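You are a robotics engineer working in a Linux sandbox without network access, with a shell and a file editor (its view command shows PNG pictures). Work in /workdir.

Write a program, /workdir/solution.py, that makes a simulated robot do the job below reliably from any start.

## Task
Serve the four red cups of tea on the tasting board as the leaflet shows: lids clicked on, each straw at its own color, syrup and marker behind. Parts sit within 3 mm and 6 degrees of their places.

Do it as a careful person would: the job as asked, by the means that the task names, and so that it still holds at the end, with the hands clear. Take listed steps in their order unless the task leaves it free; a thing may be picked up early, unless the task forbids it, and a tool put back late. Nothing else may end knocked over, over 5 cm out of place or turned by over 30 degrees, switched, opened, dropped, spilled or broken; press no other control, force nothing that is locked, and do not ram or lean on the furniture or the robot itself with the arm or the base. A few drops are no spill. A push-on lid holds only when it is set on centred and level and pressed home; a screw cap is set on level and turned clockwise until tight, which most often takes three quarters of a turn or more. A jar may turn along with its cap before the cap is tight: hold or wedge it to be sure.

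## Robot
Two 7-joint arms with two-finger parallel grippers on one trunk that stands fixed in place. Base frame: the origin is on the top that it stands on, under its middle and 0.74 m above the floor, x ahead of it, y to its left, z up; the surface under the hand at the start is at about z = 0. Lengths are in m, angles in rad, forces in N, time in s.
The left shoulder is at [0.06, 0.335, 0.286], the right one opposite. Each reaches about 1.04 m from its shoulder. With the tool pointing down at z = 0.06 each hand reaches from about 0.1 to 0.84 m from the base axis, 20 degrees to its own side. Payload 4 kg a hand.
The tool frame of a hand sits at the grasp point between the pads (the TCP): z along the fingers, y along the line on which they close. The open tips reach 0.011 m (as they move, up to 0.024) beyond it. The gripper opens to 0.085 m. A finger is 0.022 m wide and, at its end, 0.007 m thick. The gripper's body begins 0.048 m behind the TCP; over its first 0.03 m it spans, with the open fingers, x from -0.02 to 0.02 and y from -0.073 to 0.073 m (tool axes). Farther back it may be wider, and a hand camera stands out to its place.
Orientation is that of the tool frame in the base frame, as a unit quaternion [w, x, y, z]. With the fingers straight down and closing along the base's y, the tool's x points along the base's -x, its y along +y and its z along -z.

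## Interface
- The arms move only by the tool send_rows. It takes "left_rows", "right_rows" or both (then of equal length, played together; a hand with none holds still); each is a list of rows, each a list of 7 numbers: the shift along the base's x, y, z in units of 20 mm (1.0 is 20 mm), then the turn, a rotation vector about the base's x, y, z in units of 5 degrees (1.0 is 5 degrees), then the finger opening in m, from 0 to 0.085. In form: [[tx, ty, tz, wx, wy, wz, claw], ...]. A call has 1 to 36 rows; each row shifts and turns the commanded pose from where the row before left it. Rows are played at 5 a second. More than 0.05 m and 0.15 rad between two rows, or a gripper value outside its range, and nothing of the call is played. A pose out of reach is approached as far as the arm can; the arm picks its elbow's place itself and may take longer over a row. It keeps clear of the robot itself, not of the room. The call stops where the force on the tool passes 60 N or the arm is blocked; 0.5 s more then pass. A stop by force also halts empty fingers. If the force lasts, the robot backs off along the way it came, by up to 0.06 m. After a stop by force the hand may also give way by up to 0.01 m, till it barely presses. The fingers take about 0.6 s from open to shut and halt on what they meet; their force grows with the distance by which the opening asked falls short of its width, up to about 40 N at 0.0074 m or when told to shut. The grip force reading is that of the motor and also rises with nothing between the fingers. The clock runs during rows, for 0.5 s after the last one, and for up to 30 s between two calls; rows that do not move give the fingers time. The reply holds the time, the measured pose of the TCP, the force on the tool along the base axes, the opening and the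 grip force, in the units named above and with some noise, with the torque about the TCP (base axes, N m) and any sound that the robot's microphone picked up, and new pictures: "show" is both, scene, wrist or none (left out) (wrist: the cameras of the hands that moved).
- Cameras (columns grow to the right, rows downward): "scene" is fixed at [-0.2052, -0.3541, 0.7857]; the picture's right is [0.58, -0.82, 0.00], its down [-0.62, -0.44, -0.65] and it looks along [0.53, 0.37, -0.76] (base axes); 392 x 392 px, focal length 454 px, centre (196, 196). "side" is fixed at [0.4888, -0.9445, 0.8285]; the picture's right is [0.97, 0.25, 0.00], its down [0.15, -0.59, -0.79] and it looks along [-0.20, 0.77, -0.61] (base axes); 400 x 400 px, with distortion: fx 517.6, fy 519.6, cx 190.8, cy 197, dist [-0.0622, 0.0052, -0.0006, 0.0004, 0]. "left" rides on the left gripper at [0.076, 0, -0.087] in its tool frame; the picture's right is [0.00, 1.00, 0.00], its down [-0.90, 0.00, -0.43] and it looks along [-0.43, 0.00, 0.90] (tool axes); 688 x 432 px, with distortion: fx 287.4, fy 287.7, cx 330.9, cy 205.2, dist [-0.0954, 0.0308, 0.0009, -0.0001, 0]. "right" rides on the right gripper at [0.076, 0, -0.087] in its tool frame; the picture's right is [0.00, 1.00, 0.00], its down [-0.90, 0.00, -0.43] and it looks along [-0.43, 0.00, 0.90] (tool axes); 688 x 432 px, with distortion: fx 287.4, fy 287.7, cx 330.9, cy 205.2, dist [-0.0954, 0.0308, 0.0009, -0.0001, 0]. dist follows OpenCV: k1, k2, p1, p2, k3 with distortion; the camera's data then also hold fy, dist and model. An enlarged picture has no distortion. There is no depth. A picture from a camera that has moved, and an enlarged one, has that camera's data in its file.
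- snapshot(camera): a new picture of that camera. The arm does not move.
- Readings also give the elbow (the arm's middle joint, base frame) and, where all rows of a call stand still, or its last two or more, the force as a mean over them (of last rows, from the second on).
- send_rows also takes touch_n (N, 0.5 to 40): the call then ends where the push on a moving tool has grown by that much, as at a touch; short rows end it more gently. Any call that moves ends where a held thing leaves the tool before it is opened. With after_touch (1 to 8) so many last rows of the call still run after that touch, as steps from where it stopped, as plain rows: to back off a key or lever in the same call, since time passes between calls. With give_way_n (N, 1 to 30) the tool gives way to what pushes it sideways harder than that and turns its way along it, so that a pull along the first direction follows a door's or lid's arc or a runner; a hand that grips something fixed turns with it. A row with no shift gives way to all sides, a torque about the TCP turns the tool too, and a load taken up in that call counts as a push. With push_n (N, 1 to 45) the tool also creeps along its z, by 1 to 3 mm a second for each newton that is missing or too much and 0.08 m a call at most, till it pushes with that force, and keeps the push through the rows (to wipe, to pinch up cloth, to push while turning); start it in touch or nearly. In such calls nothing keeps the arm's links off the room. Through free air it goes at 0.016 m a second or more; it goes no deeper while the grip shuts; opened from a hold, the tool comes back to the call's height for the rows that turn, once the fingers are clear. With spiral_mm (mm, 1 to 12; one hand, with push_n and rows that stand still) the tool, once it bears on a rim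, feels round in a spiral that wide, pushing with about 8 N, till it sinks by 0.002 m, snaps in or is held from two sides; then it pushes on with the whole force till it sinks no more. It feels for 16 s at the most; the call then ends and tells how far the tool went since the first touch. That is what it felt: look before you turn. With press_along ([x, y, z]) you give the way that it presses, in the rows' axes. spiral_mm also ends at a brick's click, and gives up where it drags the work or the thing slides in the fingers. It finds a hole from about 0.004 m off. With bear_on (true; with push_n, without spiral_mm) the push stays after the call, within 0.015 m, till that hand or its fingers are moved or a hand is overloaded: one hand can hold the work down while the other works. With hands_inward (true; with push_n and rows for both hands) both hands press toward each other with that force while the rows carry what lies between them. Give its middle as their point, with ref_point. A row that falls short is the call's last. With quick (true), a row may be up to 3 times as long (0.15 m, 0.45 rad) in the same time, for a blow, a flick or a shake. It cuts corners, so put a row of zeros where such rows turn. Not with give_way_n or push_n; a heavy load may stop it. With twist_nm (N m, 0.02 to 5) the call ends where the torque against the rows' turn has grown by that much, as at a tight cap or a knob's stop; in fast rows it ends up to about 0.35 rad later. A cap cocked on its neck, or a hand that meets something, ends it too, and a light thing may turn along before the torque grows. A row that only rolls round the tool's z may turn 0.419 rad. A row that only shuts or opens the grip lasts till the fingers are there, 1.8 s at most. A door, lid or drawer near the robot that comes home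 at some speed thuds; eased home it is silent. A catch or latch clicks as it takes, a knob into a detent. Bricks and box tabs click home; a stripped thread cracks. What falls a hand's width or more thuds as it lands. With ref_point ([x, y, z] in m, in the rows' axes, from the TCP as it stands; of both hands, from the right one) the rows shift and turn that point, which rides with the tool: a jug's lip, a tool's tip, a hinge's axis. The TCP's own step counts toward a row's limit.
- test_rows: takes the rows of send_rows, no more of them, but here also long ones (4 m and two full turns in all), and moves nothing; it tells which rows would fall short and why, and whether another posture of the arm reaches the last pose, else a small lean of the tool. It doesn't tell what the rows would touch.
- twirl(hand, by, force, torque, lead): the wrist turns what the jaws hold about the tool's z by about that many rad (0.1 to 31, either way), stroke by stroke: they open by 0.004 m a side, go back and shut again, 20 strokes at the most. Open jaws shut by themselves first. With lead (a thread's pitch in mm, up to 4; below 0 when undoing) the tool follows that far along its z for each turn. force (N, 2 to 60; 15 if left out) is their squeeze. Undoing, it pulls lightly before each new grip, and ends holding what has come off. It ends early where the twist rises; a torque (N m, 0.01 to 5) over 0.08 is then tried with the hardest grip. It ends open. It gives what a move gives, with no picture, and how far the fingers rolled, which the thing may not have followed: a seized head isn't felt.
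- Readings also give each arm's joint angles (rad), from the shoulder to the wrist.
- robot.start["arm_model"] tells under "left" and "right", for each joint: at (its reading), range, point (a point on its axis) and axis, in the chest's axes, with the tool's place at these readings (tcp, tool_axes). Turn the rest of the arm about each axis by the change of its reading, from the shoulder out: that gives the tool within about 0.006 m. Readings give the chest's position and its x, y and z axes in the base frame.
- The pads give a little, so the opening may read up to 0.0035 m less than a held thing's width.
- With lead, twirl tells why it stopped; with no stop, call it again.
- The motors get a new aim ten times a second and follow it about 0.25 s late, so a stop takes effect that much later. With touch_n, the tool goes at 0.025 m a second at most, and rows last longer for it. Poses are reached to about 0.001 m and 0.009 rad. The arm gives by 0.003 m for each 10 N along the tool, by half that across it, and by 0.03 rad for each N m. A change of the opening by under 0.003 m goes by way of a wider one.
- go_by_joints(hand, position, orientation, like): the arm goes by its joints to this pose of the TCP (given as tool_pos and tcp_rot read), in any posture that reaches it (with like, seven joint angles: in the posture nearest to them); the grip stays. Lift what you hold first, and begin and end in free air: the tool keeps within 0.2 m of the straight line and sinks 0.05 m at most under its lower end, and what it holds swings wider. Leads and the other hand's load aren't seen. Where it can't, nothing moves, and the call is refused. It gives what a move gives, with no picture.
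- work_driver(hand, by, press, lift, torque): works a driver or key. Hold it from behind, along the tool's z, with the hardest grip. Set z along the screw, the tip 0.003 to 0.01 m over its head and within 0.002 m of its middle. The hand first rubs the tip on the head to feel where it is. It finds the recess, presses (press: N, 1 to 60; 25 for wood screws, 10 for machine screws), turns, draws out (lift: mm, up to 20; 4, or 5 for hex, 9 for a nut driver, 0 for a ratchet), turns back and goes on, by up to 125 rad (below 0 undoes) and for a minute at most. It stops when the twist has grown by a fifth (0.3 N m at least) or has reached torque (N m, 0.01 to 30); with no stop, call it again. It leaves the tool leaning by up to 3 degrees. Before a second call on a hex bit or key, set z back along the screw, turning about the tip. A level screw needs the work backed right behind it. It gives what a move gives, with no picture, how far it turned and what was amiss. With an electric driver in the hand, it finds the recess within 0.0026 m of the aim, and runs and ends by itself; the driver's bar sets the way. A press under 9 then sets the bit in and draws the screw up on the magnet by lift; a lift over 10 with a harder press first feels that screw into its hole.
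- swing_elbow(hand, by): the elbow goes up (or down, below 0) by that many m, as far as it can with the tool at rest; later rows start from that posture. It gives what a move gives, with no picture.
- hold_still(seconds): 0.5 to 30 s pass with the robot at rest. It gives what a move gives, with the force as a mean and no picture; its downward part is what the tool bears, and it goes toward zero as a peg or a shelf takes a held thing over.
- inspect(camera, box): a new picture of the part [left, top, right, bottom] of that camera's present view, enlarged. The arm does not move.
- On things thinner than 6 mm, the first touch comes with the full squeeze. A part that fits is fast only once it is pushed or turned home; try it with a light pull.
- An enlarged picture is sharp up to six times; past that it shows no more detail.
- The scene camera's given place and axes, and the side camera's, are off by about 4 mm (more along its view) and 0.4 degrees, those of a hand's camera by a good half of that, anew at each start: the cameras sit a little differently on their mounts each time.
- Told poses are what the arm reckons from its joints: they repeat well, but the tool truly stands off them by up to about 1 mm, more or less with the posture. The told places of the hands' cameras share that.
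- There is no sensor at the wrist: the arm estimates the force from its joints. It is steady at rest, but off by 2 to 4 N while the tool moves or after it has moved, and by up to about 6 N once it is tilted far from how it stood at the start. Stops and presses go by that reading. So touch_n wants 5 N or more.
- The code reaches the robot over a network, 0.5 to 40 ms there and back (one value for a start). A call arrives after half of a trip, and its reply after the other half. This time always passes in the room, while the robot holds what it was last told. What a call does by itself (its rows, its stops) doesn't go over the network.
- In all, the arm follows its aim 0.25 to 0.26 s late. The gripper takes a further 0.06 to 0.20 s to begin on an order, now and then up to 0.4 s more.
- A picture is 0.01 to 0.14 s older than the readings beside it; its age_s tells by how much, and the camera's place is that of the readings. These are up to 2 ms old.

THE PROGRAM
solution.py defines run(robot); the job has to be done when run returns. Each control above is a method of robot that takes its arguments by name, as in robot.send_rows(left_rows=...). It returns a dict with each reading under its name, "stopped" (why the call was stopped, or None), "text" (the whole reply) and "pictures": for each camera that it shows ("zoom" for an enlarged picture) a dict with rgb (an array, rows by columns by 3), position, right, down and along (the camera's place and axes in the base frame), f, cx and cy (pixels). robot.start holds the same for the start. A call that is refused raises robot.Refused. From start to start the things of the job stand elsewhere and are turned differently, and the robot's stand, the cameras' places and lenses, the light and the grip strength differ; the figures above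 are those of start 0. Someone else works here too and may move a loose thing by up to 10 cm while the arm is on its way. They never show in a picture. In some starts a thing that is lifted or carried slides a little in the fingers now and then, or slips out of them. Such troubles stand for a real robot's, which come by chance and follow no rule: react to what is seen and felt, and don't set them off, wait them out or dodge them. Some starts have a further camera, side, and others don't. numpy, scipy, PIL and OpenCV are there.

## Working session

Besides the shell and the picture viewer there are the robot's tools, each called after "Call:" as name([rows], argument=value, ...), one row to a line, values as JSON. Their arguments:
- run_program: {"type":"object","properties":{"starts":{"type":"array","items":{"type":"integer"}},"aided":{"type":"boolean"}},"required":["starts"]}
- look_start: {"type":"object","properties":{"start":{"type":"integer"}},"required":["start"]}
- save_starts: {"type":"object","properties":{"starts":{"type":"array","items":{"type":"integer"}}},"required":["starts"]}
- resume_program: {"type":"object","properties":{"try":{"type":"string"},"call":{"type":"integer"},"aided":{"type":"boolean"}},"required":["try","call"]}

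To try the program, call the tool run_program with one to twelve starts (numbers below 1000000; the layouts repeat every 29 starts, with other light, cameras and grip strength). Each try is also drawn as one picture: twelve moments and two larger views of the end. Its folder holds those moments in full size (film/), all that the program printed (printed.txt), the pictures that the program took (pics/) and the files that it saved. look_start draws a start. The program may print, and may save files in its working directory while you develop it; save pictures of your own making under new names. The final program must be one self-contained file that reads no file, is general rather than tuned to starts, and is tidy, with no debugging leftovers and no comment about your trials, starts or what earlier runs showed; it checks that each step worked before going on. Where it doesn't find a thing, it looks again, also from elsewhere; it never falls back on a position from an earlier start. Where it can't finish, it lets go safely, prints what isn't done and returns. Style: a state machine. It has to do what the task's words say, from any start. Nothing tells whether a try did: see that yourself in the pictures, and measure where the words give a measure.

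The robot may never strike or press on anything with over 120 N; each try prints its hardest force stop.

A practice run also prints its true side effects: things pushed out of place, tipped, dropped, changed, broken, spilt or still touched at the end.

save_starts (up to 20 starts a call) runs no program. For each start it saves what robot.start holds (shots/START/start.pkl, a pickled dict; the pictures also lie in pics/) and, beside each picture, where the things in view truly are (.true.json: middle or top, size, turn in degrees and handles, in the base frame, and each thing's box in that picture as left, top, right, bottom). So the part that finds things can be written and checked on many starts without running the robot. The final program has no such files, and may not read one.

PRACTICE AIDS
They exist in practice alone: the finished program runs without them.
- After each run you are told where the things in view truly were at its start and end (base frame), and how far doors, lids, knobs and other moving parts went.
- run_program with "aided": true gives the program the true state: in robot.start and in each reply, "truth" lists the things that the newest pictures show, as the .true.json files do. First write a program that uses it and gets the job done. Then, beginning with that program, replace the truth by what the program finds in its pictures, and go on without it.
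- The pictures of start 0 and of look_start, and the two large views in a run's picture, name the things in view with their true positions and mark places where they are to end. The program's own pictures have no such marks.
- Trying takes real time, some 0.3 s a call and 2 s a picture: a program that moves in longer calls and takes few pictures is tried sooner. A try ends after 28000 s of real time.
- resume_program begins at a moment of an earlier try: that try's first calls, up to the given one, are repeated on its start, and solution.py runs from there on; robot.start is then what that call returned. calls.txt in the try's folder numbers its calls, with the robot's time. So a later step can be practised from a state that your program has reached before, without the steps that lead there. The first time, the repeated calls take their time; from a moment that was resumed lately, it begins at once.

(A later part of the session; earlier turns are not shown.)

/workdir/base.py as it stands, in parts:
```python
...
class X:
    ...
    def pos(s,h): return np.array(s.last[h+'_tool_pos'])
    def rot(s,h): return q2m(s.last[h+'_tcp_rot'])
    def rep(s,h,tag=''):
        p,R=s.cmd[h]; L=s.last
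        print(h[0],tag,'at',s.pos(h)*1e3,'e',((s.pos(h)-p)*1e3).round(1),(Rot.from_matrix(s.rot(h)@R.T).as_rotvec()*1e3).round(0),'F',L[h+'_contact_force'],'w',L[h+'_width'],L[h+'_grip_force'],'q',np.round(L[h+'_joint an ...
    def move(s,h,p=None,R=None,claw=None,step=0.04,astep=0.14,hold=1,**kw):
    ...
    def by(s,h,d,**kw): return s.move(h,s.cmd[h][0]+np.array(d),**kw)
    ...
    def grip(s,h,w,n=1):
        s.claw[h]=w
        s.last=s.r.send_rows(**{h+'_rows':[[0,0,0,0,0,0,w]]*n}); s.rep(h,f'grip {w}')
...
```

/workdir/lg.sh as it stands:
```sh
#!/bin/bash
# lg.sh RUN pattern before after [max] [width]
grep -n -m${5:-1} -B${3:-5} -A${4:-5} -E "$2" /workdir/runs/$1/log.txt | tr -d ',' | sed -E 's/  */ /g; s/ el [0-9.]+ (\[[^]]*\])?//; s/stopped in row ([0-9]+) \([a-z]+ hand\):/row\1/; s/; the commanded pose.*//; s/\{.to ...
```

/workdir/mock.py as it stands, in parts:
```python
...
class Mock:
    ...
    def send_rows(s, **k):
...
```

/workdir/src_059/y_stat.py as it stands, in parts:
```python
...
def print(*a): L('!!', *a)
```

```bash
cd /workdir && cut -c1-300 runs/065_start135/log.txt | sed 's/ q \[.*\] t / t /'
```

```text
r grip 0.066 at [221.  113.7 100.9] e [ 0.1 -0.4  1. ] [0. 0. 0.] F [1.2, 1.9, -0.6] w 0.0664 0.0 t 216.4 []
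    sample cup [0.222, 0.114, 0.043] 0 [0.019, 0.066]
    cup lid [0.222, 0.114, 0.069] 0 [0.063, 0.076]
r  at [221.1 113.9  84.1] e [0.1 0.2 0.7] [0. 0. 0.] F [-1.0, 0.9, 1.0] w 0.0664 0.2 t 217.4 []
r grip 0.047 at [221.1 113.9  84.3] e [0.1 0.2 0.9] [0. 0. 0.] F [-1.7, 1.9, 0.4] w 0.0528 11.9 t 219.1 []
    sample cup [0.222, 0.115, 0.043] 0 [0.019, 0.066]
    cup lid [0.222, 0.114, 0.069] 0 [0.062, 0.076]
r  at [220.8 114.3  95.6] e [-0.2  0.6  0.2] [0. 0. 0.] F [0.3, -1.0, -0.6] w 0.0528 11.6 t 220.5 []
    sample cup [0.221, 0.115, 0.054] 0 [0.03, 0.078]
    cup lid [0.221, 0.115, 0.08] 0 [0.074, 0.087]
r  at [220.9 113.8  84.2] e [-0.1  0.1  0.8] [0. 0. 0.] F [0.2, 0.8, 0.6] w 0.0528 11.6 t 221.8 []
r grip 0.066 at [220.9 113.8  84.2] e [-0.1  0.1  0.8] [0. 0. 0.] F [0.2, 1.1, 0.4] w 0.0656 0.1 t 222.8 []
r  at [220.9 113.4  75.7] e [-0.1 -0.3  0.7] [-3.  1.  1.] F [-1.0, 0.6, 0.1] w 0.0656 0.0 t 223.7 []
r grip 0.047 at [220.9 113.4  75.9] e [-0.1 -0.3  0.9] [0. 0. 0.] F [-1.0, 0.0, 0.2] w 0.0528 11.6 t 224.9 []
    sample cup [0.221, 0.114, 0.043] 0 [0.019, 0.066]
    cup lid [0.221, 0.114, 0.069] 0 [0.063, 0.076]
r  at [221.1 113.8  87.5] e [0.1 0.1 0.5] [0. 0. 0.] F [0.3, 0.1, -1.8] w 0.0528 11.8 t 226.2 []
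    sample cup [0.222, 0.115, 0.054] 0 [0.031, 0.078]
    cup lid [0.222, 0.114, 0.081] 0 [0.074, 0.087]
```

```bash
cd /workdir && grep -ln "OPENING_ON_LID" src_*/k_job.py solution_*.py | head; ls; grep -l "PRESS" runs/*/log.txt | head -40
```

```text
src_045/k_job.py
src_050/k_job.py
src_051/k_job.py
src_053/k_job.py
src_059/k_job.py
solution_054.py
solution_060.py
a.png
b.png
base.py
build.sh
cases.py
dv.py
e1.py
e2.py
ed.py
exp1.py
exp2.py
exp3.py
exp4.py
exp5.py
exp6.py
exp7.py
exp8.py
exp9.py
fin.py
fin2.py
fixl.npy
lay.py
lg.sh
log.txt
m1.py
m2.py
mkres.py
mock.out
mock.py
off.py
pics
pk.py
pr.py
pv.py
rl.sh
runs
scn.py
sheet.py
shots
shp.py
sm.sh
sol.py
solution.py
solution_054.py
solution_060.py
src
src_021
src_028
src_037
src_045
src_050
src_051
src_053
src_059
start0
t1.py
t10.py
t11.py
t12.py
t13.py
t14.py
t15.pkl
t15.py
t16.py
t17.py
t18.py
t19.pkl
t19.py
t19_old.pkl
t2.py
t20.py
t21.py
t22.py
t23.py
t24.py
t25.py
t26.py
t27.py
t28.py
t29.py
t3.py
t30.py
t31.py
t32.py
t33.py
t34.py
t35.py
t36.py
t37.py
t4.py
t5.py
t6.py
t7.py
t8.py
t9.py
vis0.py
runs/043_start12/log.txt
runs/043_start22/log.txt
runs/043_start5059/log.txt
runs/044_start22/log.txt
runs/045_start80/log.txt
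runs/051_start84/log.txt
runs/051_start86/log.txt
runs/051_start87/log.txt
runs/052_start101/log.txt
runs/052_start96/log.txt
runs/053_start108/log.txt
runs/053_start114/log.txt
runs/054_start129/log.txt
```

```bash
cd /workdir && for r in 051_start84 052_start96 053_start108 054_start129; do echo == $r; ./lg.sh $r "PRESS" 16 20 1 130; done
```

```text
== 051_start84
215- 247.9 #172 r 5r [252.0 70.8 95.7] F [1.3 -0.5 -0.7] w 0.0531 15.3T 
216- 248.8 #173 r 2r [252.1 70.9 95.9] F [1.6 0.3 -0.8] w 0.0531 15.6
217- 250.8 #174 r 7r [253.2 71.7 84.8] F [-1.9 -1.7 1.0] w 0.0531 15.9T row7 TOUCH
218- 251.7 #175 r 2r [253.2 71.8 84.7] F [-2.1 -1.3 2.5] w 0.0531 15.7
219- 252.6 #176 r 2r [253.3 71.9 84.6] F [-2.4 -1.9 4.6] w 0.0531 15.0
220- 253.6 #177 r 2r [253.5 72.2 84.5] F [-2.0 -2.1 6.3] w 0.0531 15.6
221- 254.5 #178 r 2r [253.0 72.1 84.3] F [-0.4 -0.5 7.5] w 0.0531 16.1
222- 255.4 #179 r 2r [253.2 72.1 83.7] F [-0.9 0.3 9.0] w 0.0531 15.3
223- 256.3 #180 r 2r [253.1 72.3 83.2] F [-0.3 -0.5 8.3] w 0.0531 15.4
224- 257.2 #181 r 2r [253.4 72.5 83.0] F [-1.3 -0.3 8.0] w 0.0531 15.7
225- 258.1 #182 r 2r [253.5 72.8 81.5] F [-1.5 -0.5 9.2] w 0.0528 15.4
226- 259.0 #183 r 2r [253.7 72.8 81.4] F [-1.0 -1.1 11.1] w 0.0528 15.9
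227- 259.9 #184 r 2r [253.4 72.7 79.0] F [-0.2 -0.6 9.0] w 0.0528 15.2heard: snap
228- 260.9 #185 r 2r [253.5 72.6 78.9] F [-0.7 0.1 9.2] w 0.0528 15.6
229- 261.8 #186 r 2r [253.5 72.7 78.6] F [-0.3 0.0 11.3] w 0.0528 15.6
230- 262.7 #187 r 2r [253.6 72.4 76.8] F [-0.4 -0.4 9.5] w 0.0528 14.8
231: 262.7 PRESS
232- 263.6 #188 r 2r [253.5 72.5 76.9] F [0.3 -0.3 4.9] w 0.0528 15.8
233- 264.9 #189 r 1r [253.4 72.3 76.9] F [1.7 0.6 -1.4] w 0.0664 0.0
234- 266.2 #190 r 4r [252.9 71.9 113.7] F [-0.4 -1.2 -2.0] w 0.0664 0.1
235- 267.4 #191 r 1r [252.9 71.9 113.6] F [-0.5 -1.0 -2.1] w 0.0384 0.1
236- 268.3 #192 r 2r [251.6 69.6 101.8] F [-0.6 -1.1 -2.3] w 0.0384 0.1
237- 269.2 #193 r 2r [251.1 70.4 101.4] F [-1.1 0.2 -2.7] w 0.0384 0.1
238- 270.7 #194 r 5r [251.4 71.1 93.1] F [0.3 -1.1 4.6] w 0.0384 0.3T 
239- 271.6 #195 r 2r [251.6 71.3 93.0] F [-0.2 -0.7 6.8] w 0.0384 0.3
240- 272.5 #196 r 2r [251.4 71.4 92.9] F [0.4 -0.7 7.6] w 0.0387 0.3
241- 273.4 #197 r 2r [251.4 71.5 92.8] F [0.4 -1.2 8.6] w 0.0387 1.0
242- 274.4 #198 r 2r [251.6 71.3 92.8] F [-1.7 -1.3 11.5] w 0.0387 1.2
243- 275.3 #199 r 2r [251.4 71.5 92.7] F [-1.1 -2.2 11.9] w 0.0392 1.6
244- 276.8 #200 r 2r [251.9 72.0 91.8] F [-1.1 -1.7 10.5] w 0.0397 2.3
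245- 277.8 #201 r 2r [251.9 72.0 91.7] F [-1.0 -2.2 13.9] w 0.04 2.5
246- 277.8 RELEASE
247- 278.7 #202 r 2r [251.9 71.7 92.1] F [0.7 -0.3 8.1] w 0.0392 0.6
248- 280.6 #203 r 1r [251.8 71.8 93.1] F [0.7 -0.3 -1.6] w 0.0659 0.1
249- 281.7 #204 r 3r [250.7 70.5 108.1] F [-0.1 0.6 -1.8] w 0.0659 0.0
250- 281.7 fit lid [44] 0.91 [251.9 71.2 61.8] d [0.7 0.9 -1.1] lean [-0.2 -0.4] 
251- 281.7 CHOOSE
== 052_start96
222- 248.9 #179 r 2r [270.9 122.0 97.2] F [1.1 -0.4 0.5] w 0.0542 17.1
223- 249.8 #180 r 2r [271.0 122.4 95.8] F [1.4 -0.5 -0.2] w 0.0542 17.2
224- 251.8 #181 r 7r [271.1 123.1 85.3] F [-0.6 -1.7 2.2] w 0.0542 17.8T row7 TOUCH
225- 252.7 #182 r 2r [271.1 123.2 85.2] F [-0.5 -2.2 3.2] w 0.0542 17.2
226- 253.6 #183 r 2r [271.2 123.3 85.1] F [-0.8 -2.9 4.9] w 0.0542 17.5
227- 254.5 #184 r 2r [271.3 123.5 85.0] F [-1.1 -3.0 6.7] w 0.0542 17.8
228- 255.4 #185 r 2r [271.4 123.7 84.9] F [-0.9 -3.5 8.6] w 0.0542 17.6
229- 256.3 #186 r 2r [271.5 123.6 84.4] F [-1.3 -3.2 9.3] w 0.0542 17.6
230- 257.2 #187 r 2r [271.2 123.9 84.3] F [-0.5 -3.8 10.2] w 0.0542 17.2
231- 258.1 #188 r 2r [271.4 124.1 82.9] F [-1.3 -2.2 10.4] w 0.0542 17.6
232- 259.0 #189 r 2r [271.8 124.0 82.2] F [0.0 -1.8 10.9] w 0.0542 17.7
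233- 259.9 #190 r 2r [271.6 124.2 81.1] F [-0.1 -2.2 10.6] w 0.0542 17.6
234- 260.8 #191 r 2r [271.4 124.2 80.1] F [0.2 -2.2 10.3] w 0.0542 17.6
235- 261.7 #192 r 2r [271.6 124.4 79.0] F [0.8 -2.1 10.3] w 0.0538 16.4
236- 262.6 #193 r 2r [271.5 124.2 77.8] F [0.3 -1.1 9.2] w 0.0538 16.3
237- 263.6 #194 r 2r [271.4 124.2 77.4] F [0.4 -1.5 9.3] w 0.0538 16.9
238: 263.6 PRESS
239- 264.4 #195 r 2r [271.4 124.1 77.4] F [0.0 -0.6 6.9] w 0.0538 16.7
240- 265.8 #196 r 1r [271.3 123.9 77.4] F [0.1 -1.6 0.5] w 0.0663 0.1heard: snap
241- 267.1 #197 r 4r [271.2 123.2 109.9] F [0.2 -1.4 -0.6] w 0.0663 0.2
242- 268.0 #198 r 1r [271.2 123.2 109.9] F [0.2 -1.6 -0.6] w 0.0382 0.0
243- 268.9 #199 r 2r [271.3 123.2 101.4] F [-0.1 -0.9 1.8] w 0.0382 0.1
244- 270.5 #200 r 5r [271.4 123.6 94.1] F [1.2 -1.3 2.1] w 0.0382 0.2T row5 TOUCH
245- 271.4 #201 r 2r [271.4 123.7 94.0] F [1.1 -1.9 3.2] w 0.0382 0.0
246- 272.3 #202 r 2r [271.4 123.7 94.0] F [0.7 -2.3 4.8] w 0.0382 0.4
247- 273.2 #203 r 2r [271.5 123.8 93.9] F [0.1 -2.9 6.6] w 0.0382 0.1
248- 274.1 #204 r 2r [271.5 123.8 93.8] F [-0.2 -3.7 8.3] w 0.0382 0.3
249- 275.0 #205 r 2r [271.5 123.9 93.7] F [-0.1 -4.4 10.3] w 0.0386 1.2
250- 275.9 #206 r 2r [271.5 124.0 93.7] F [0.0 -5.0 12.4] w 0.0386 1.5
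251- 275.9 RELEASE
252- 276.8 #207 r 2r [271.5 123.8 93.9] F [0.5 -4.1 8.1] w 0.0382 0.1
253- 278.3 #208 r 1r [271.4 123.6 93.9] F [0.3 -1.2 -0.3] w 0.0663 0.0
254- 279.4 #209 r 3r [271.4 123.5 111.8] F [0.1 -0.3 -0.1] w 0.0663 0.1
255- 279.4 fit lid [44] 0.9 [271.4 124.8 63.0] d [-0.3 1.1 0.2] lean [-0.3 -0.3] 
256- 279.4 CHOOSE
257- 279.4 APPROACH the lid at yellow right cost 0.2 yaw 0.0 slant 0.0 h 0.002 [140.2 130.1 0.1] lean 0.0
258- 287.0 #212 r 26r [140.4 130.1 57.7] F [0.5 0.7 0.5] w 0.0663 0.0 
== 053_start108
274- 286.3 #209 r 2r [268.8 0.7 95.4] F [1.1 0.9 0.7] w 0.0544 14.5
275- 287.2 #210 r 2r [268.9 0.8 96.4] F [0.7 -0.2 0.5] w 0.0544 14.5
276- 289.1 #211 r 7r [269.1 1.3 84.3] F [0.7 0.2 0.5] w 0.0544 14.5T row7 TOUCH
277- 290.1 #212 r 2r [269.1 1.5 84.1] F [-0.2 0.1 2.3] w 0.0544 14.2
278- 291.0 #213 r 2r [269.1 1.5 84.0] F [0.0 -0.1 3.3] w 0.0544 14.6
279- 291.9 #214 r 2r [269.1 1.6 84.0] F [-0.3 -0.4 5.6] w 0.0544 13.8
280- 292.8 #215 r 2r [269.2 1.8 83.9] F [-0.2 -0.9 7.9] w 0.0544 14.4
281- 293.8 #216 r 2r [269.6 2.0 83.3] F [-0.5 -1.6 9.3] w 0.0544 14.3
282- 294.7 #217 r 2r [269.6 1.8 82.1] F [-0.3 -0.6 9.2] w 0.0544 14.5
283- 295.6 #218 r 2r [269.3 2.0 81.0] F [0.5 -1.7 9.1] w 0.0544 15.0
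284- 296.5 #219 r 2r [269.3 2.1 81.0] F [0.5 -1.5 9.0] w 0.0544 14.4
285- 297.5 #220 r 2r [269.5 1.9 79.3] F [0.8 -0.2 8.4] w 0.0544 14.8
286- 298.4 #221 r 2r [269.6 2.3 77.9] F [1.2 -1.2 8.2] w 0.0544 14.5
287- 299.3 #222 r 2r [269.8 2.1 77.5] F [0.7 0.0 7.8] w 0.0544 14.4
288- 300.2 #223 r 2r [269.6 2.2 76.2] F [1.6 -0.5 8.0] w 0.0544 13.9
289- 301.2 #224 r 2r [269.7 2.0 75.9] F [0.8 0.7 8.9] w 0.0544 14.1
290: 301.2 PRESS
291- 302.6 #225 r 2r [269.5 2.0 75.9] F [1.4 0.6 5.9] w 0.0544 12.5
292- 304.1 #226 r 1r [269.3 1.8 76.0] F [0.6 0.1 0.9] w 0.0668 0.2heard: snap
293- 305.5 #227 r 4r [269.0 0.5 113.6] F [0.8 0.4 0.2] w 0.0668 0.0
294- 306.6 #228 r 1r [269.0 0.5 113.5] F [0.6 0.3 0.2] w 0.0376 0.0
295- 307.5 #229 r 2r [269.5 1.1 101.2] F [1.5 -1.1 1.7] w 0.0376 0.1
296- 309.1 #230 r 5r [269.8 1.6 94.1] F [1.2 -1.8 2.1] w 0.0376 0.2T row5 TOUCH
297- 310.0 #231 r 2r [269.8 1.7 94.0] F [1.1 -2.0 3.4] w 0.0376 0.3
298- 310.9 #232 r 2r [269.9 1.9 93.9] F [0.7 -2.1 5.6] w 0.0376 0.4
299- 311.9 #233 r 2r [270.1 2.1 93.9] F [0.5 -2.6 8.1] w 0.0376 0.2
300- 312.8 #234 r 2r [270.2 2.1 93.8] F [0.4 -2.8 10.2] w 0.0381 0.6
301- 313.7 #235 r 2r [270.0 2.2 93.7] F [0.8 -2.7 11.6] w 0.0384 0.8
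302- 314.6 #236 r 2r [270.5 2.1 93.6] F [-0.6 -2.6 13.9] w 0.0384 1.3
303- 314.6 RELEASE
304- 315.6 #237 r 2r [270.0 2.1 93.9] F [1.9 -0.5 5.9] w 0.0376 0.6
305- 317.1 #238 r 1r [269.9 2.0 94.0] F [1.6 0.0 0.9] w 0.0668 0.0
306- 318.2 #239 r 3r [269.8 1.5 111.8] F [0.6 0.5 1.4] w 0.0668 0.1
307- 318.2 fit lid [50] 0.92 [270.2 2.1 62.8] d [0.3 1.4 0.3] lean [-0.1 -0.2] 
308- 318.2 CHOOSE
309- 318.2 APPROACH the lid at green right cost 0.5 yaw 4.19 slant 0.15 h 0.004 [308.0 193.6 0.6] lean 0.0
310- 322.0 #242 r 10r [307.2 192.1 60.0] F [0.5 -0.1 0.7] w 0.0668 0.1 
== 054_start129
234- 224.9 #178 l 5r [277.0 -44.7 95.8] F [3.4 -1.1 0.4] w 0.0541 17.4T 
235- 225.8 #179 l 2r [276.7 -44.4 95.7] F [3.4 -1.4 -0.2] w 0.0541 17.3
236- 227.7 #180 l 7r [277.5 -44.7 84.9] F [1.2 -1.0 0.7] w 0.0541 17.4T row7 TOUCH
237- 228.6 #181 l 2r [277.5 -44.8 84.8] F [1.2 -0.7 1.8] w 0.0541 17.5
238- 229.5 #182 l 2r [277.5 -45.0 84.7] F [0.9 -0.1 3.7] w 0.0541 17.7
239- 230.4 #183 l 2r [277.5 -45.6 84.4] F [0.5 0.4 6.0] w 0.0541 17.3
240- 231.4 #184 l 2r [277.5 -45.9 84.2] F [-0.1 0.8 7.6] w 0.0541 17.2
241- 232.3 #185 l 2r [277.1 -45.5 83.2] F [-0.3 -0.5 8.9] w 0.0541 17.3heard: snap
242- 233.2 #186 l 2r [277.1 -45.7 83.0] F [-0.6 0.6 10.1] w 0.0541 17.2
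243- 234.1 #187 l 2r [277.1 -45.7 83.0] F [-0.5 0.5 10.3] w 0.0541 17.0
244- 235.0 #188 l 2r [277.2 -45.8 82.5] F [-0.7 1.5 10.9] w 0.0541 17.1
245- 235.9 #189 l 2r [277.1 -45.9 80.8] F [-0.5 0.7 10.9] w 0.0541 17.1
246- 236.8 #190 l 2r [277.1 -45.9 80.3] F [-0.1 0.5 10.9] w 0.0541 17.9
247- 237.8 #191 l 2r [277.2 -45.8 78.5] F [0.2 -0.1 10.0] w 0.0541 16.7
248- 238.7 #192 l 2r [277.1 -45.6 77.5] F [0.4 -1.0 10.0] w 0.0535 16.5
249- 239.6 #193 l 2r [277.3 -45.8 76.5] F [0.3 -1.0 10.5] w 0.0535 16.0
250: 239.6 PRESS
251- 240.5 #194 l 2r [277.3 -45.7 76.5] F [1.4 -2.4 6.3] w 0.0535 16.4
252- 242.0 #195 l 1r [277.2 -45.6 76.5] F [2.9 -2.2 -1.6] w 0.0667 0.0
253- 243.4 #196 l 4r [277.5 -44.9 114.4] F [1.8 0.4 -0.5] w 0.0667 0.0
254- 244.5 #197 l 1r [277.5 -45.0 114.4] F [1.7 0.3 -0.8] w 0.038 0.1
255- 245.4 #198 l 2r [276.2 -44.4 101.0] F [1.9 0.4 0.8] w 0.038 0.0
256- 246.9 #199 l 5r [276.1 -44.7 93.0] F [2.8 1.1 5.4] w 0.038 0.5T 
257- 247.8 #200 l 2r [276.1 -44.8 92.9] F [2.9 1.6 7.9] w 0.038 0.0
258- 248.7 #201 l 2r [276.2 -45.0 92.8] F [2.3 1.9 9.6] w 0.0383 0.8
259- 249.7 #202 l 2r [276.4 -45.0 92.7] F [1.1 2.1 11.4] w 0.0383 2.1
260- 250.6 #203 l 2r [276.3 -45.2 92.7] F [1.7 3.2 13.5] w 0.0389 2.6
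261- 250.6 RELEASE
262- 251.5 #204 l 2r [276.1 -45.0 92.9] F [1.9 1.3 6.7] w 0.038 0.2
263- 253.0 #205 l 1r [275.9 -44.8 93.0] F [3.4 -0.2 -0.6] w 0.066 0.0
264- 254.1 #206 l 3r [276.3 -44.8 110.0] F [2.4 0.2 -3.8] w 0.066 0.0
265- 254.1 fit lid [44] 0.9 [276.5 -45.9 62.0] d [0.1 -1.3 -0.8] lean [0.1 0.3] 
266- 254.1 CHOOSE
267- 262.8 #209 l 34r [338.8 603.0 361.5] F [4.8 0.2 -1.8] w 0.066 0.0 
268- 262.8 APPROACH the lid at green right cost 0.6 yaw 4.19 slant 0.0 h 0.002 [280.2 255.7 0.7] lean 0.0
269- 268.9 #211 r 27r [400.3 -234.8 213.5] F [-1.9 1.0 1.3] w 0.066 0.1 
270- 274.9 #212 r 27r [279.9 255.7 59.5] F [-0.6 -0.9 2.6] w 0.066 0.0 
```

```bash
cd /workdir && for r in 043_start12 043_start22 044_start22 045_start80 051_start86 051_start87 052_start101 053_start114; do echo == $r; grep -E "PRESS|snap|RELEASE|fit lid" runs/$r/log.txt | grep -A4 -B1 PRESS | tr -d ',' | sed -E 's/  */ /g; s/ el [0-9.]+ (\[[^]]*\])?//' | cut -c1-120; done; cat > exp9.py <<'EOF'
def run(robot):
    x = X(robot)
    h = min(('left', 'right'), key=lambda h: x.pos(h)[2])
    def lids():
        r2 = robot.snapshot(camera='scene')
        for t in (r2.get('truth') or []):
            if ('lid' in t['name'] or 'cup' in t['name']) and np.linalg.norm(np.array(t['centre'][:2]) - x.pos(h)[:2]) < 0.03:
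                print('   ', t['name'], t['centre'], t['tilt'], t['foot_top_z'], file=x.log)
    x.claw[h] = 0.047
    p0 = x.pos(h)
    x.grip(h, 0.066)
    lids()
    x.cmd[h] = (x.pos(h), x.rot(h))
    x.by(h, [0, 0, 0.035], step=0.015)
    x.grip(h, OPEN)
    x.move(h, p0 + [0, 0, 0.028], step=0.015)
    x.by(h, [0, 0, -0.02], step=0.003, touch_n=6)
    lids()
    for i in range(12):
        x.cmd[h] = (x.pos(h), x.rot(h))
        x.last = robot.send_rows(**{h + '_rows': [[0, 0, -0.05, 0, 0, 0, x.claw[h]], [0, 0, 0, 0, 0, 0, x.claw[h]]]})
        x.rep(h)
        if i % 2: lids()
    x.cmd[h] = (x.pos(h), x.rot(h))
    x.by(h, [0, 0, 0.03], step=0.015)
    lids()
OPEN = 0.0
EOF
cat base.py exp9.py > solution.py
```

```text
== 043_start12
 226.5 fit lid [37] 0.66 [126.3 129.5 93.5] d [-0.4 0.1 0.6] lean [0.0 -0.0] true [128.0 130.0 100.0] tilt 1 err [-1.7 -
 234.7 PRESS
 245.8 #176 r 2r [126.5 130.6 92.5] F [-0.7 -2.1 10.1] w 0.0384 2.0heard: snap
 246.8 RELEASE
 250.3 fit lid [38] 0.87 [126.1 129.6 61.7] d [-0.7 0.0 -0.8] lean [0.2 0.2] true [128.0 130.0 68.0] tilt 0 err [-1.9 -0
 260.5 fit lid [39] 0.86 [231.2 227.4 0.8] d [0.4 1.7 -0.6] lean [0.0 0.0] true [231.0 227.0 7.0] tilt 0 err [0.2 0.4 0.
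--
 282.0 fit lid [43] 0.72 [123.5 55.5 97.6] d [-0.3 -0.2 -0.0] lean [0.4 0.3] true [125.0 56.0 104.0] tilt 1 err [-1.5 -0
 290.4 PRESS
 302.2 #216 r 2r [119.1 51.1 93.7] F [-1.5 -0.2 9.1] w 0.038 1.0heard: snap
 303.1 RELEASE
 306.5 fit lid [44] 0.91 [122.9 55.3 61.9] d [-1.3 -0.5 -1.3] lean [0.2 0.1] true [124.0 55.0 68.0] tilt 0 err [-1.1 0.4
 326.1 fit lid [45] 0.88 [271.1 -209.0 0.0] d [1.5 -0.8 0.1] lean [0.0 0.0] true [271.0 -209.0 7.0] tilt 0 err [0.1 0.0 
--
 412.1 fit lid [59] 0.74 [121.3 -95.4 92.6] d [-0.1 0.1 0.0] lean [0.6 -0.3] true [121.0 -96.0 99.0] tilt 0 err [0.4 0.6
 417.2 PRESS
 430.1 #294 l 2r [116.1 -91.5 93.6] F [0.6 2.8 10.9] w 0.0388 1.5heard: snap
 431.1 RELEASE
 434.6 fit lid [60] 0.89 [121.1 -96.1 61.5] d [-0.4 -1.0 -1.4] lean [0.6 -0.4] true [121.0 -97.0 68.0] tilt 0 err [0.2 0
 439.6 fit lid [61] 0.91 [72.3 -235.1 0.5] d [-1.0 -2.0 -0.8] lean [0.0 0.0] true [73.0 -235.0 7.0] tilt 0 err [-0.7 -0.
--
 454.7 fit lid [65] 0.8 [124.5 -20.1 98.6] d [0.2 -0.3 0.5] lean [0.2 -0.2] true [124.0 -21.0 105.0] tilt 0 err [0.5 0.9
 459.4 PRESS
 470.6 #329 l 2r [125.7 -22.1 94.8] F [-0.3 1.7 11.1] w 0.038 1.5heard: snap
 471.5 RELEASE
 475.0 fit lid [66] 0.94 [123.7 -20.3 61.9] d [-0.3 -0.2 -1.2] lean [0.4 -0.2] true [124.0 -21.0 68.0] tilt 0 err [-0.3 
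== 043_start22
 203.2 fit lid [37] 0.75 [213.2 -298.1 93.2] d [0.1 -0.5 0.4] lean [-0.5 0.8] true [213.0 -298.0 99.0] tilt 1 err [0.1 -
 209.6 PRESS
 220.8 #167 l 2r [212.2 -299.0 92.9] F [-0.7 1.0 11.0] w 0.0381 0.8heard: snap
 221.7 RELEASE
 225.2 fit lid [38] 0.89 [210.5 -298.9 61.8] d [-1.5 -1.1 -0.7] lean [0.1 0.4] true [210.0 -298.0 68.0] tilt 0 err [0.5 
 231.1 fit lid [39] 0.86 [350.3 -116.0 0.4] d [-0.2 0.0 0.3] lean [0.0 0.0] true [350.0 -115.0 7.0] tilt 0 err [0.3 -1.0
--
 245.5 fit lid [43] 0.76 [217.5 -370.6 97.6] d [-0.1 -0.2 0.4] lean [0.4 0.1] true [217.0 -370.0 104.0] tilt 1 err [0.6 
 251.4 PRESS
 265.2 #205 l 2r [215.8 -380.7 93.6] F [-2.1 -0.5 11.9] w 0.0381 1.5heard: snap
 266.1 RELEASE
 269.5 fit lid [44] 0.88 [217.5 -373.0 61.8] d [0.3 -1.5 -1.1] lean [-0.0 0.4] true [217.0 -372.0 68.0] tilt 0 err [0.5 
 287.6 fit lid [45] 0.85 [193.5 -583.6 -0.3] d [0.5 0.6 0.8] lean [0.0 0.0] true [194.0 -584.0 7.0] tilt 0 err [-0.5 0.4
--
 301.4 fit lid [49] 0.69 [221.9 -446.1 93.9] d [-0.6 -0.3 0.6] lean [-0.1 -0.9] true [223.0 -447.0 100.0] tilt 1 err [-1
 309.8 PRESS
 321.1 #247 r 2r [222.3 -443.3 94.3] F [0.0 -0.7 7.8] w 0.0381 0.3heard: snap
 322.1 RELEASE
 325.6 fit lid [50] 0.8 [222.6 -445.9 61.7] d [0.2 0.1 -0.8] lean [0.0 -0.6] true [223.0 -447.0 68.0] tilt 0 err [-0.4 1
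 330.0 fit lid [51] 0.88 [295.1 -609.4 -0.2] d [1.0 -1.0 -0.7] lean [0.0 0.0] true [295.0 -610.0 7.0] tilt 0 err [0.1 0.
--
 347.1 fit lid [55] 0.87 [205.4 -221.9 94.2] d [0.1 0.3 0.5] lean [0.3 -0.1] true [207.0 -223.0 100.0] tilt 0 err [-1.6 
 352.4 PRESS
 353.3 #273 r 1r [210.3 -223.9 86.5] F [1.8 -0.4 -0.3] w 0.0664 0.1heard: snap
 359.3 RELEASE
 361.6 fit lid [56] 0.93 [204.4 -221.7 63.1] d [-0.6 -0.3 0.0] lean [0.4 -0.3] true [206.0 -222.0 69.0] tilt 0 err [-1.6
== 044_start22
 194.2 fit lid [37] 0.76 [211.2 -296.8 92.2] d [0.1 -0.3 0.2] lean [-0.6 0.3] true [211.0 -296.0 98.0] tilt 1 err [0.2 -
 197.9 PRESS
 209.1 #164 l 2r [210.7 -298.3 92.8] F [-1.7 1.6 12.3] w 0.0381 0.2heard: snap
 209.1 RELEASE
 212.7 fit lid [38] 0.88 [211.7 -299.0 62.0] d [0.5 -2.3 -0.9] lean [-0.0 0.4] true [211.0 -299.0 68.0] tilt 0 err [0.7 
 218.5 fit lid [39] 0.85 [350.4 -115.9 0.3] d [0.0 0.2 0.3] lean [0.0 0.0] true [350.0 -115.0 7.0] tilt 0 err [0.4 -0.9 
--
 232.6 fit lid [43] 0.75 [216.9 -372.5 98.3] d [-0.1 -0.5 -0.3] lean [0.1 0.7] true [217.0 -372.0 104.0] tilt 0 err [-0.
 240.9 PRESS
 254.9 #204 l 2r [215.4 -381.2 93.7] F [-1.3 2.8 13.3] w 0.0381 1.6heard: snap
 254.9 RELEASE
 258.7 fit lid [44] 0.87 [217.5 -374.0 61.6] d [0.3 -1.8 -1.4] lean [0.1 0.6] true [217.0 -373.0 68.0] tilt 0 err [0.5 -
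 276.6 fit lid [45] 0.84 [193.4 -583.7 -0.4] d [0.4 0.6 0.7] lean [0.0 0.0] true [194.0 -584.0 7.0] tilt 0 err [-0.6 0.3
--
 291.1 fit lid [49] 0.73 [223.0 -446.3 93.1] d [0.3 0.3 0.3] lean [0.0 -0.7] true [224.0 -447.0 100.0] tilt 0 err [-1.0 
 299.1 PRESS
 308.6 #244 r 2r [223.7 -443.3 93.9] F [-1.2 0.0 9.1] w 0.0381 0.5heard: snap
 309.5 RELEASE
 312.6 fit lid [50] 0.81 [222.9 -447.4 61.6] d [-0.3 -0.2 -0.9] lean [0.1 -0.6] true [224.0 -448.0 68.0] tilt 0 err [-1.
 316.7 fit lid [51] 0.89 [295.0 -609.4 -0.0] d [0.9 -0.8 -0.3] lean [0.0 0.0] true [295.0 -610.0 7.0] tilt 0 err [0.0 0.
--
 341.4 #271 r 7r [211.1 -223.3 87.8] F [-0.4 -1.2 -1.4] w 0.0528 29.5{'touch_n': 6} heard: snap | stopped in row 7 (righ
 341.4 PRESS
 350.4 RELEASE
 354.0 fit lid [56] 0.94 [204.7 -220.0 61.9] d [-0.2 0.8 -1.2] lean [0.4 -0.3] true [206.0 -221.0 68.0] tilt 0 err [-1.2
== 045_start80
 207.9 #158 l 2r [211.9 -297.9 80.9] F [-0.1 1.0 9.7] w 0.0532 14.4heard: snap
 209.7 PRESS
 224.2 RELEASE
 228.4 fit lid [38] 0.89 [211.6 -298.6 61.9] d [0.5 -1.4 -0.8] lean [0.0 0.4] 
 233.6 fit lid [39] 0.92 [233.0 -112.8 0.5] d [-0.7 0.3 -0.1] lean [0.0 0.0] 
 235.9 fit lid [40] 0.85 [232.9 -112.8 0.2] d [-0.1 -0.1 -0.2] lean [0.0 0.0] 
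== 051_start86
 348.4 fit lid [56] 0.73 [226.6 -22.5 93.1] d [-0.4 -0.0 0.2] lean [-0.2 0.8] 
 365.9 PRESS
 377.8 #248 l 2r [226.0 -23.0 92.5] F [-0.8 2.3 8.1] w 0.0385 0.0heard: snap
 379.6 RELEASE
 383.2 fit lid [57] 0.88 [226.1 -24.6 61.9] d [0.1 -2.3 -0.7] lean [0.1 0.2] 
 388.4 fit lid [58] 0.88 [287.4 -258.5 0.5] d [-0.1 0.8 0.3] lean [0.0 0.0] 
--
 402.6 fit lid [62] 0.73 [237.1 -99.1 97.6] d [0.0 -0.1 0.3] lean [-0.2 -0.0] 
 420.5 PRESS
 430.1 #295 l 2r [235.9 -100.1 92.6] F [-1.3 0.0 5.6] w 0.0385 0.1heard: snap
 433.8 RELEASE
 437.8 fit lid [63] 0.86 [236.1 -99.6 61.6] d [-0.3 -0.7 -0.9] lean [0.3 0.3] 
 443.2 fit lid [64] 0.89 [70.8 -136.1 0.5] d [-2.2 1.6 1.3] lean [0.0 0.0] 
== 051_start87
 334.0 fit lid [53] 0.78 [196.7 117.5 98.4] d [0.3 0.2 0.5] lean [-0.4 -0.2] 
 350.5 PRESS
 363.2 #252 r 2r [195.8 117.1 92.6] F [1.0 -2.0 9.7] w 0.0387 0.7heard: snap
 366.8 RELEASE
 370.8 fit lid [54] 0.92 [196.2 119.5 61.7] d [0.1 3.1 -0.7] lean [-0.2 -0.2] 
 396.7 fit lid [55] 0.87 [137.6 -202.1 0.4] d [-0.4 -1.2 -0.5] lean [0.0 0.0] 
--
 465.9 #326 l 2r [201.3 -106.7 82.1] F [-3.9 2.3 10.0] w 0.0532 15.1heard: snap
 469.5 PRESS
 483.2 RELEASE
 486.8 fit lid [66] 0.87 [198.6 -109.2 61.5] d [-0.9 -0.7 -1.2] lean [0.2 0.3] 
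 507.3 fit lid [70] 0.94 [199.1 -109.0 62.1] d [0.4 0.3 0.6] lean [0.2 0.3] 
 516.5 RELEASE
== 052_start101
 262.0 #186 l 2r [166.2 -106.5 86.0] F [0.7 0.6 10.9] w 0.0532 12.6heard: snap
 266.5 PRESS
 278.9 RELEASE
 282.9 fit lid [44] 0.95 [158.4 -103.0 62.7] d [-1.1 0.3 -1.0] lean [0.2 -0.2] 
 308.3 fit lid [45] 0.86 [249.5 265.4 0.6] d [0.1 0.5 0.6] lean [0.0 0.0] 
 312.5 fit lid [46] 0.81 [249.4 265.5 0.2] d [-0.1 0.1 -0.4] lean [0.0 0.0] 
--
 367.5 #270 r 2r [157.6 -29.5 82.6] F [1.0 -0.4 8.4] w 0.0532 12.9heard: snap
 372.9 PRESS
 383.1 RELEASE
 386.7 fit lid [56] 0.95 [154.4 -26.1 62.0] d [0.1 0.7 -1.2] lean [0.2 -0.1] 
 409.7 fit lid [60] 0.94 [150.2 48.2 62.5] d [0.0 0.0 0.5] lean [0.2 0.4] 
 422.8 RELEASE
== 053_start114
 201.3 fit lid [37] 0.79 [237.2 43.7 92.4] d [0.1 -0.0 0.0] lean [-0.7 0.3] 
 221.3 PRESS
 234.2 #181 r 2r [237.2 44.0 93.4] F [-0.4 -2.7 11.4] w 0.0383 1.1heard: snap
 235.1 RELEASE
 238.7 fit lid [38] 0.9 [237.6 44.3 62.3] d [0.7 0.7 -0.8] lean [-0.5 -0.4] 
 259.2 fit lid [39] 0.0 [299.6 -228.6 1.0] d [-0.0 0.0 -0.0] lean [0.0 0.0] 
--
 437.5 #323 r 2r [233.5 117.8 81.3] F [1.0 0.3 11.1] w 0.0532 15.2heard: snap
 439.3 PRESS
 450.9 RELEASE
 454.5 fit lid [65] 0.9 [233.4 119.0 62.5] d [0.4 2.3 -1.0] lean [-0.5 -0.5] 
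 473.5 fit lid [69] 0.94 [247.8 -108.6 62.4] d [0.6 0.0 0.8] lean [0.2 0.3] 
 486.4 RELEASE
```

Call:
resume_program(try="060_start135", call=150, aided=true)

```text
start 135: the program ran to its end; ended at 216 s after 27 calls; force stops 0; side effects: none; picture: runs/066_start135/film.png
truly, at the start (base frame, m): tasting board middle [0.218, -0.001, 0.016], turned -105.0 degrees; sample cup middle [0.385, 0.218, 0.049], turned -90.0 degrees; reusable straw middle [0.395, -0.18, 0.055], turned -90.0 degrees; sample cup middle [0.385, 0.143, 0.049], turned -90.0 degrees; reusable straw middle [0.395, -0.108, 0.055], turned -90.0 degrees; sample cup middle [0.385, 0.068, 0.049], turned -90.0 degrees; reusable straw middle [0.395, -0.216, 0.055], turned -90.0 degrees; sample cup middle [0.385, -0.007, 0.049], turned -90.0 degrees; reusable straw middle [0.395, -0.144, 0.055], turned -90.0 degrees; syrup bottle middle [0.448, -0.235, 0.038], turned 177.0 degrees; order marker middle [0.395, -0.252, 0.057], turned -90.0 degrees; cup lid middle [0.159, -0.219, 0.007], turned -111.0 degrees; cup lid middle [0.183, 0.226, 0.007], turned -75.0 degrees; cup lid middle [0.29, -0.235, 0.007], turned -102.0 degrees; cup lid middle [0.268, 0.21, 0.007], turned -91.0 degrees; leaflet middle [0.579, 0.005, 0.133], turned -90.0 degrees
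truly, at the end (base frame, m): tasting board middle [0.218, -0.001, 0.016], turned -105.0 degrees; sample cup middle [0.222, 0.114, 0.043], turned 151.0 degrees; reusable straw middle [0.395, -0.18, 0.055], turned -90.0 degrees; sample cup middle [0.204, 0.043, 0.043], turned -109.0 degrees; reusable straw middle [0.395, -0.108, 0.055], turned -90.0 degrees; sample cup middle [0.185, -0.03, 0.043], turned -154.0 degrees; reusable straw middle [0.395, -0.216, 0.055], turned -90.0 degrees; sample cup middle [0.164, -0.103, 0.043], turned -45.0 degrees; reusable straw middle [0.395, -0.144, 0.055], turned -90.0 degrees; syrup bottle middle [0.448, -0.235, 0.038], turned 177.0 degrees; order marker middle [0.395, -0.252, 0.057], turned -90.0 degrees; cup lid middle [0.159, -0.219, 0.007], turned -111.0 degrees; cup lid middle [0.183, 0.226, 0.007], turned -75.0 degrees; cup lid middle [0.29, -0.235, 0.007], turned -102.0 degrees; cup lid middle [0.222, 0.115, 0.069], turned -76.0 degrees; thumb knob middle [0.235, 0.581, 0.123], turned -90.0 degrees
```

```bash
cd /workdir && cut -c1-200 runs/066_start135/log.txt | sed 's/ q \[.*\] t / t /'
```

```text
r grip 0.066 at [221.9 114.6  83.3] e [ 0.   0.  -0.1] [0. 0. 0.] F [0.3, 0.9, 0.9] w 0.0664 0.1 t 198.2 ['heard: snap']
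    sample cup [0.222, 0.114, 0.043] 0 [0.019, 0.066]
    cup lid [0.222, 0.114, 0.069] 0 [0.063, 0.076]
r  at [221.9 114.6 118.6] e [0.  0.  0.3] [ 3. -1.  0.] F [-1.7, 2.8, -0.3] w 0.0664 0.2 t 199.6 []
r grip 0.0 at [221.9 114.6 118.3] e [0. 0. 0.] [0. 0. 0.] F [-1.3, 3.0, -0.7] w 0.0 16.5 t 200.9 []
r  at [222.1 114.4 111.1] e [ 0.2 -0.2 -0.3] [0. 0. 0.] F [-1.3, 0.6, 1.0] w 0.0 16.1 t 201.9 []
r {'touch_n': 6} at [222.2 113.9  99.3] e [ 0.3 -0.7  0. ] [0. 0. 0.] F [-1.2, 0.7, 2.7] w 0.0 9.9 t 203.7 ["stopped in row 6 (right hand): the force on t
    sample cup [0.222, 0.114, 0.043] 0 [0.019, 0.066]
    cup lid [0.222, 0.114, 0.069] 0 [0.062, 0.076]
r  at [222.2 114.   99.3] e [0.  0.1 0. ] [0. 0. 0.] F [-1.9, 1.2, 3.8] w 0.0 10.0 t 204.7 []
r  at [222.3 114.2  99.2] e [ 0.1  0.2 -0.1] [ 3. -1.  0.] F [-2.6, 0.4, 5.0] w 0.0 9.9 t 205.6 []
    sample cup [0.222, 0.114, 0.043] 0 [0.019, 0.066]
    cup lid [0.222, 0.114, 0.069] 0 [0.062, 0.076]
r  at [222.3 114.4  99.1] e [ 0.   0.2 -0.1] [0. 0. 0.] F [-3.1, -0.2, 6.2] w 0.0 9.7 t 206.6 []
r  at [222.5 114.8  99.2] e [0.2 0.4 0.1] [0. 0. 0.] F [-2.2, -0.5, 8.9] w 0.0 10.2 t 207.5 []
    sample cup [0.222, 0.114, 0.043] 0 [0.019, 0.067]
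    cup lid [0.222, 0.115, 0.069] 0 [0.062, 0.076]
r  at [222.3 114.8  99.2] e [-0.2  0.   0. ] [0. 0. 0.] F [-1.6, -1.7, 9.6] w 0.0 10.5 t 208.5 []
r  at [222.6 115.   99.1] e [ 0.3  0.2 -0.1] [2. 1. 0.] F [-2.5, -2.4, 11.3] w 0.0 10.5 t 209.4 []
    sample cup [0.222, 0.115, 0.043] 0 [0.019, 0.066]
    cup lid [0.222, 0.115, 0.069] 0 [0.062, 0.075]
r  at [222.4 115.3  99.1] e [-0.2  0.3  0. ] [ 1. -2. -0.] F [-1.2, -2.3, 12.8] w 0.0 10.1 t 210.4 []
r  at [222.3 115.6  99.1] e [-0.1  0.3  0. ] [0. 0. 0.] F [-1.4, -2.8, 14.9] w 0.0 10.3 t 211.4 []
    sample cup [0.222, 0.115, 0.043] 0 [0.019, 0.066]
    cup lid [0.222, 0.116, 0.069] 0 [0.062, 0.075]
r  at [222.4 116.   99.1] e [0.1 0.4 0. ] [0. 0. 0.] F [-1.9, -2.6, 16.6] w 0.0 10.7 t 212.4 []
r  at [222.5 116.1  99.1] e [0.1 0.1 0. ] [2. 1. 0.] F [-2.7, -2.1, 18.5] w 0.0 10.2 t 213.3 []
    sample cup [0.223, 0.116, 0.042] 0 [0.019, 0.066]
    cup lid [0.223, 0.116, 0.069] 0 [0.062, 0.075]
r  at [222.8 116.6  98.7] e [ 0.3  0.5 -0.4] [ 1. -2. -0.] F [-3.5, -2.6, 20.5] w 0.0 9.8 t 214.3 []
r  at [222.8 116.8  98.7] e [0.  0.2 0. ] [0. 0. 0.] F [-3.3, -2.2, 20.1] w 0.0 10.2 t 215.2 []
    sample cup [0.223, 0.117, 0.042] 0 [0.019, 0.066]
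    cup lid [0.223, 0.117, 0.069] 0 [0.062, 0.075]
r  at [222.1 114.5 117.4] e [ -0.7  -2.3 -11.3] [-6.  3.  0.] F [-1.0, 1.5, -0.2] w 0.0 16.5 t 216.4 []
    sample cup [0.222, 0.114, 0.043] 0 [0.019, 0.066]
    cup lid [0.222, 0.115, 0.069] 0 [0.063, 0.076]
```

```bash
cd /workdir && cat > exp9.py <<'EOF'
def run(robot):
    x = X(robot)
    h = min(('left', 'right'), key=lambda h: x.pos(h)[2])
    def lids():
        r2 = robot.snapshot(camera='scene')
        for t in (r2.get('truth') or []):
            if ('lid' in t['name'] or 'cup' in t['name']) and np.linalg.norm(np.array(t['centre'][:2]) - x.pos(h)[:2]) < 0.03:
                print('   ', t['name'], t['centre'], t['tilt'], t['foot_top_z'], file=x.log)
    x.claw[h] = 0.047
    x.grip(h, 0.043)
    lids()
    for d in (0.009, 0.005):
        x.cmd[h] = (x.pos(h), x.rot(h))
        x.last = robot.send_rows(**{h + '_rows': [[0, 0, -d / 0.02, 0, 0, 0, x.claw[h]], [0, 0, 0, 0, 0, 0, x.claw[h]]]})
        x.rep(h)
        lids()
        if 'snap' in x.last['text']: break
    x.by(h, [0, 0, 0.004], step=0.015)
    x.grip(h, 0.066)
    lids()
EOF
cat base.py exp9.py > solution.py
```

```text
(no output)
```

Call:
resume_program(try="060_start135", call=150, aided=true)

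```text
start 135: the program ran to its end; ended at 202 s after 9 calls; force stops 0; side effects: none; picture: runs/067_start135/film.png
truly, at the start (base frame, m): tasting board middle [0.218, -0.001, 0.016], turned -105.0 degrees; sample cup middle [0.385, 0.218, 0.049], turned -90.0 degrees; reusable straw middle [0.395, -0.18, 0.055], turned -90.0 degrees; sample cup middle [0.385, 0.143, 0.049], turned -90.0 degrees; reusable straw middle [0.395, -0.108, 0.055], turned -90.0 degrees; sample cup middle [0.385, 0.068, 0.049], turned -90.0 degrees; reusable straw middle [0.395, -0.216, 0.055], turned -90.0 degrees; sample cup middle [0.385, -0.007, 0.049], turned -90.0 degrees; reusable straw middle [0.395, -0.144, 0.055], turned -90.0 degrees; syrup bottle middle [0.448, -0.235, 0.038], turned 177.0 degrees; order marker middle [0.395, -0.252, 0.057], turned -90.0 degrees; cup lid middle [0.159, -0.219, 0.007], turned -111.0 degrees; cup lid middle [0.183, 0.226, 0.007], turned -75.0 degrees; cup lid middle [0.29, -0.235, 0.007], turned -102.0 degrees; cup lid middle [0.268, 0.21, 0.007], turned -91.0 degrees; leaflet middle [0.579, 0.005, 0.133], turned -90.0 degrees
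truly, at the end (base frame, m): tasting board middle [0.218, -0.001, 0.016], turned -105.0 degrees; sample cup middle [0.222, 0.113, 0.043], turned 152.0 degrees; reusable straw middle [0.395, -0.18, 0.055], turned -90.0 degrees; sample cup middle [0.204, 0.043, 0.043], turned -109.0 degrees; reusable straw middle [0.395, -0.108, 0.055], turned -90.0 degrees; sample cup middle [0.185, -0.03, 0.043], turned -154.0 degrees; reusable straw middle [0.395, -0.216, 0.055], turned -90.0 degrees; sample cup middle [0.164, -0.103, 0.043], turned -45.0 degrees; reusable straw middle [0.395, -0.144, 0.055], turned -90.0 degrees; syrup bottle middle [0.448, -0.235, 0.038], turned 177.0 degrees; order marker middle [0.395, -0.252, 0.057], turned -90.0 degrees; cup lid middle [0.159, -0.219, 0.007], turned -111.0 degrees; cup lid middle [0.183, 0.226, 0.007], turned -75.0 degrees; cup lid middle [0.29, -0.235, 0.007], turned -102.0 degrees; cup lid middle [0.222, 0.113, 0.068], turned -69.0 degrees; thumb knob middle [0.235, 0.581, 0.123], turned -90.0 degrees
```

```bash
cd /workdir && cut -c1-200 runs/067_start135/log.txt | sed 's/ q \[.*\] t / t /'
```

```text
r grip 0.043 at [221.9 114.6  83.5] e [0.  0.  0.1] [0. 0. 0.] F [0.4, 1.0, 1.1] w 0.0539 19.4 t 198.5 []
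    sample cup [0.222, 0.114, 0.043] 0 [0.019, 0.067]
    cup lid [0.222, 0.114, 0.069] 0 [0.062, 0.076]
r  at [222.6 116.   79.7] e [ 0.7  1.4 -3.8] [ 7. -0. -3.] F [-1.2, 2.4, 10.9] w 0.0539 20.4 t 199.5 []
    sample cup [0.222, 0.115, 0.043] 0 [0.019, 0.066]
    cup lid [0.223, 0.115, 0.069] 0 [0.062, 0.075]
r  at [222.3 115.8  73.6] e [-0.3 -0.2 -6.1] [-3.  1.  3.] F [0.2, 0.7, 8.9] w 0.0532 17.8 t 200.5 ['heard: snap']
    sample cup [0.222, 0.115, 0.043] 0 [0.019, 0.067]
    cup lid [0.222, 0.115, 0.068] 1 [0.061, 0.075]
r  at [221.9 114.4  73.9] e [-0.7 -1.6 -9.8] [-7.  0.  3.] F [0.7, 2.1, 1.7] w 0.0528 17.8 t 201.4 []
r grip 0.066 at [221.9 114.4  73.8] e [-0.7 -1.6 -9.9] [-7.  0.  3.] F [0.1, 2.0, 0.8] w 0.0664 0.0 t 202.4 []
    sample cup [0.222, 0.113, 0.043] 0 [0.019, 0.066]
    cup lid [0.222, 0.113, 0.068] 0 [0.061, 0.074]
```

```bash
cd /workdir && cat > exp9.py <<'EOF'
def run(robot):
    x = X(robot)
    h = min(('left', 'right'), key=lambda h: x.pos(h)[2])
    def lids():
        r2 = robot.snapshot(camera='scene')
        for t in (r2.get('truth') or []):
            if ('lid' in t['name'] or 'cup' in t['name']) and np.linalg.norm(np.array(t['centre'][:2]) - x.pos(h)[:2]) < 0.03:
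                print('   ', t['name'], t['centre'], t['tilt'], t['foot_top_z'], file=x.log)
    x.claw[h] = 0.047
    x.grip(h, 0.043)
    x.grip(h, 0.038)
    x.grip(h, 0.02)
    x.grip(h, 0.0)
    lids()
    for d in [0.001] * 13:
        x.cmd[h] = (x.pos(h), x.rot(h))
        x.last = robot.send_rows(**{h + '_rows': [[0, 0, -d / 0.02, 0, 0, 0, x.claw[h]], [0, 0, 0, 0, 0, 0, x.claw[h]]]})
        x.rep(h)
        if 'snap' in x.last['text']: break
    lids()
    x.by(h, [0, 0, 0.004], step=0.015)
    x.grip(h, 0.066)
    lids()
EOF
cat base.py exp9.py > solution.py
```

```text
(no output)
```

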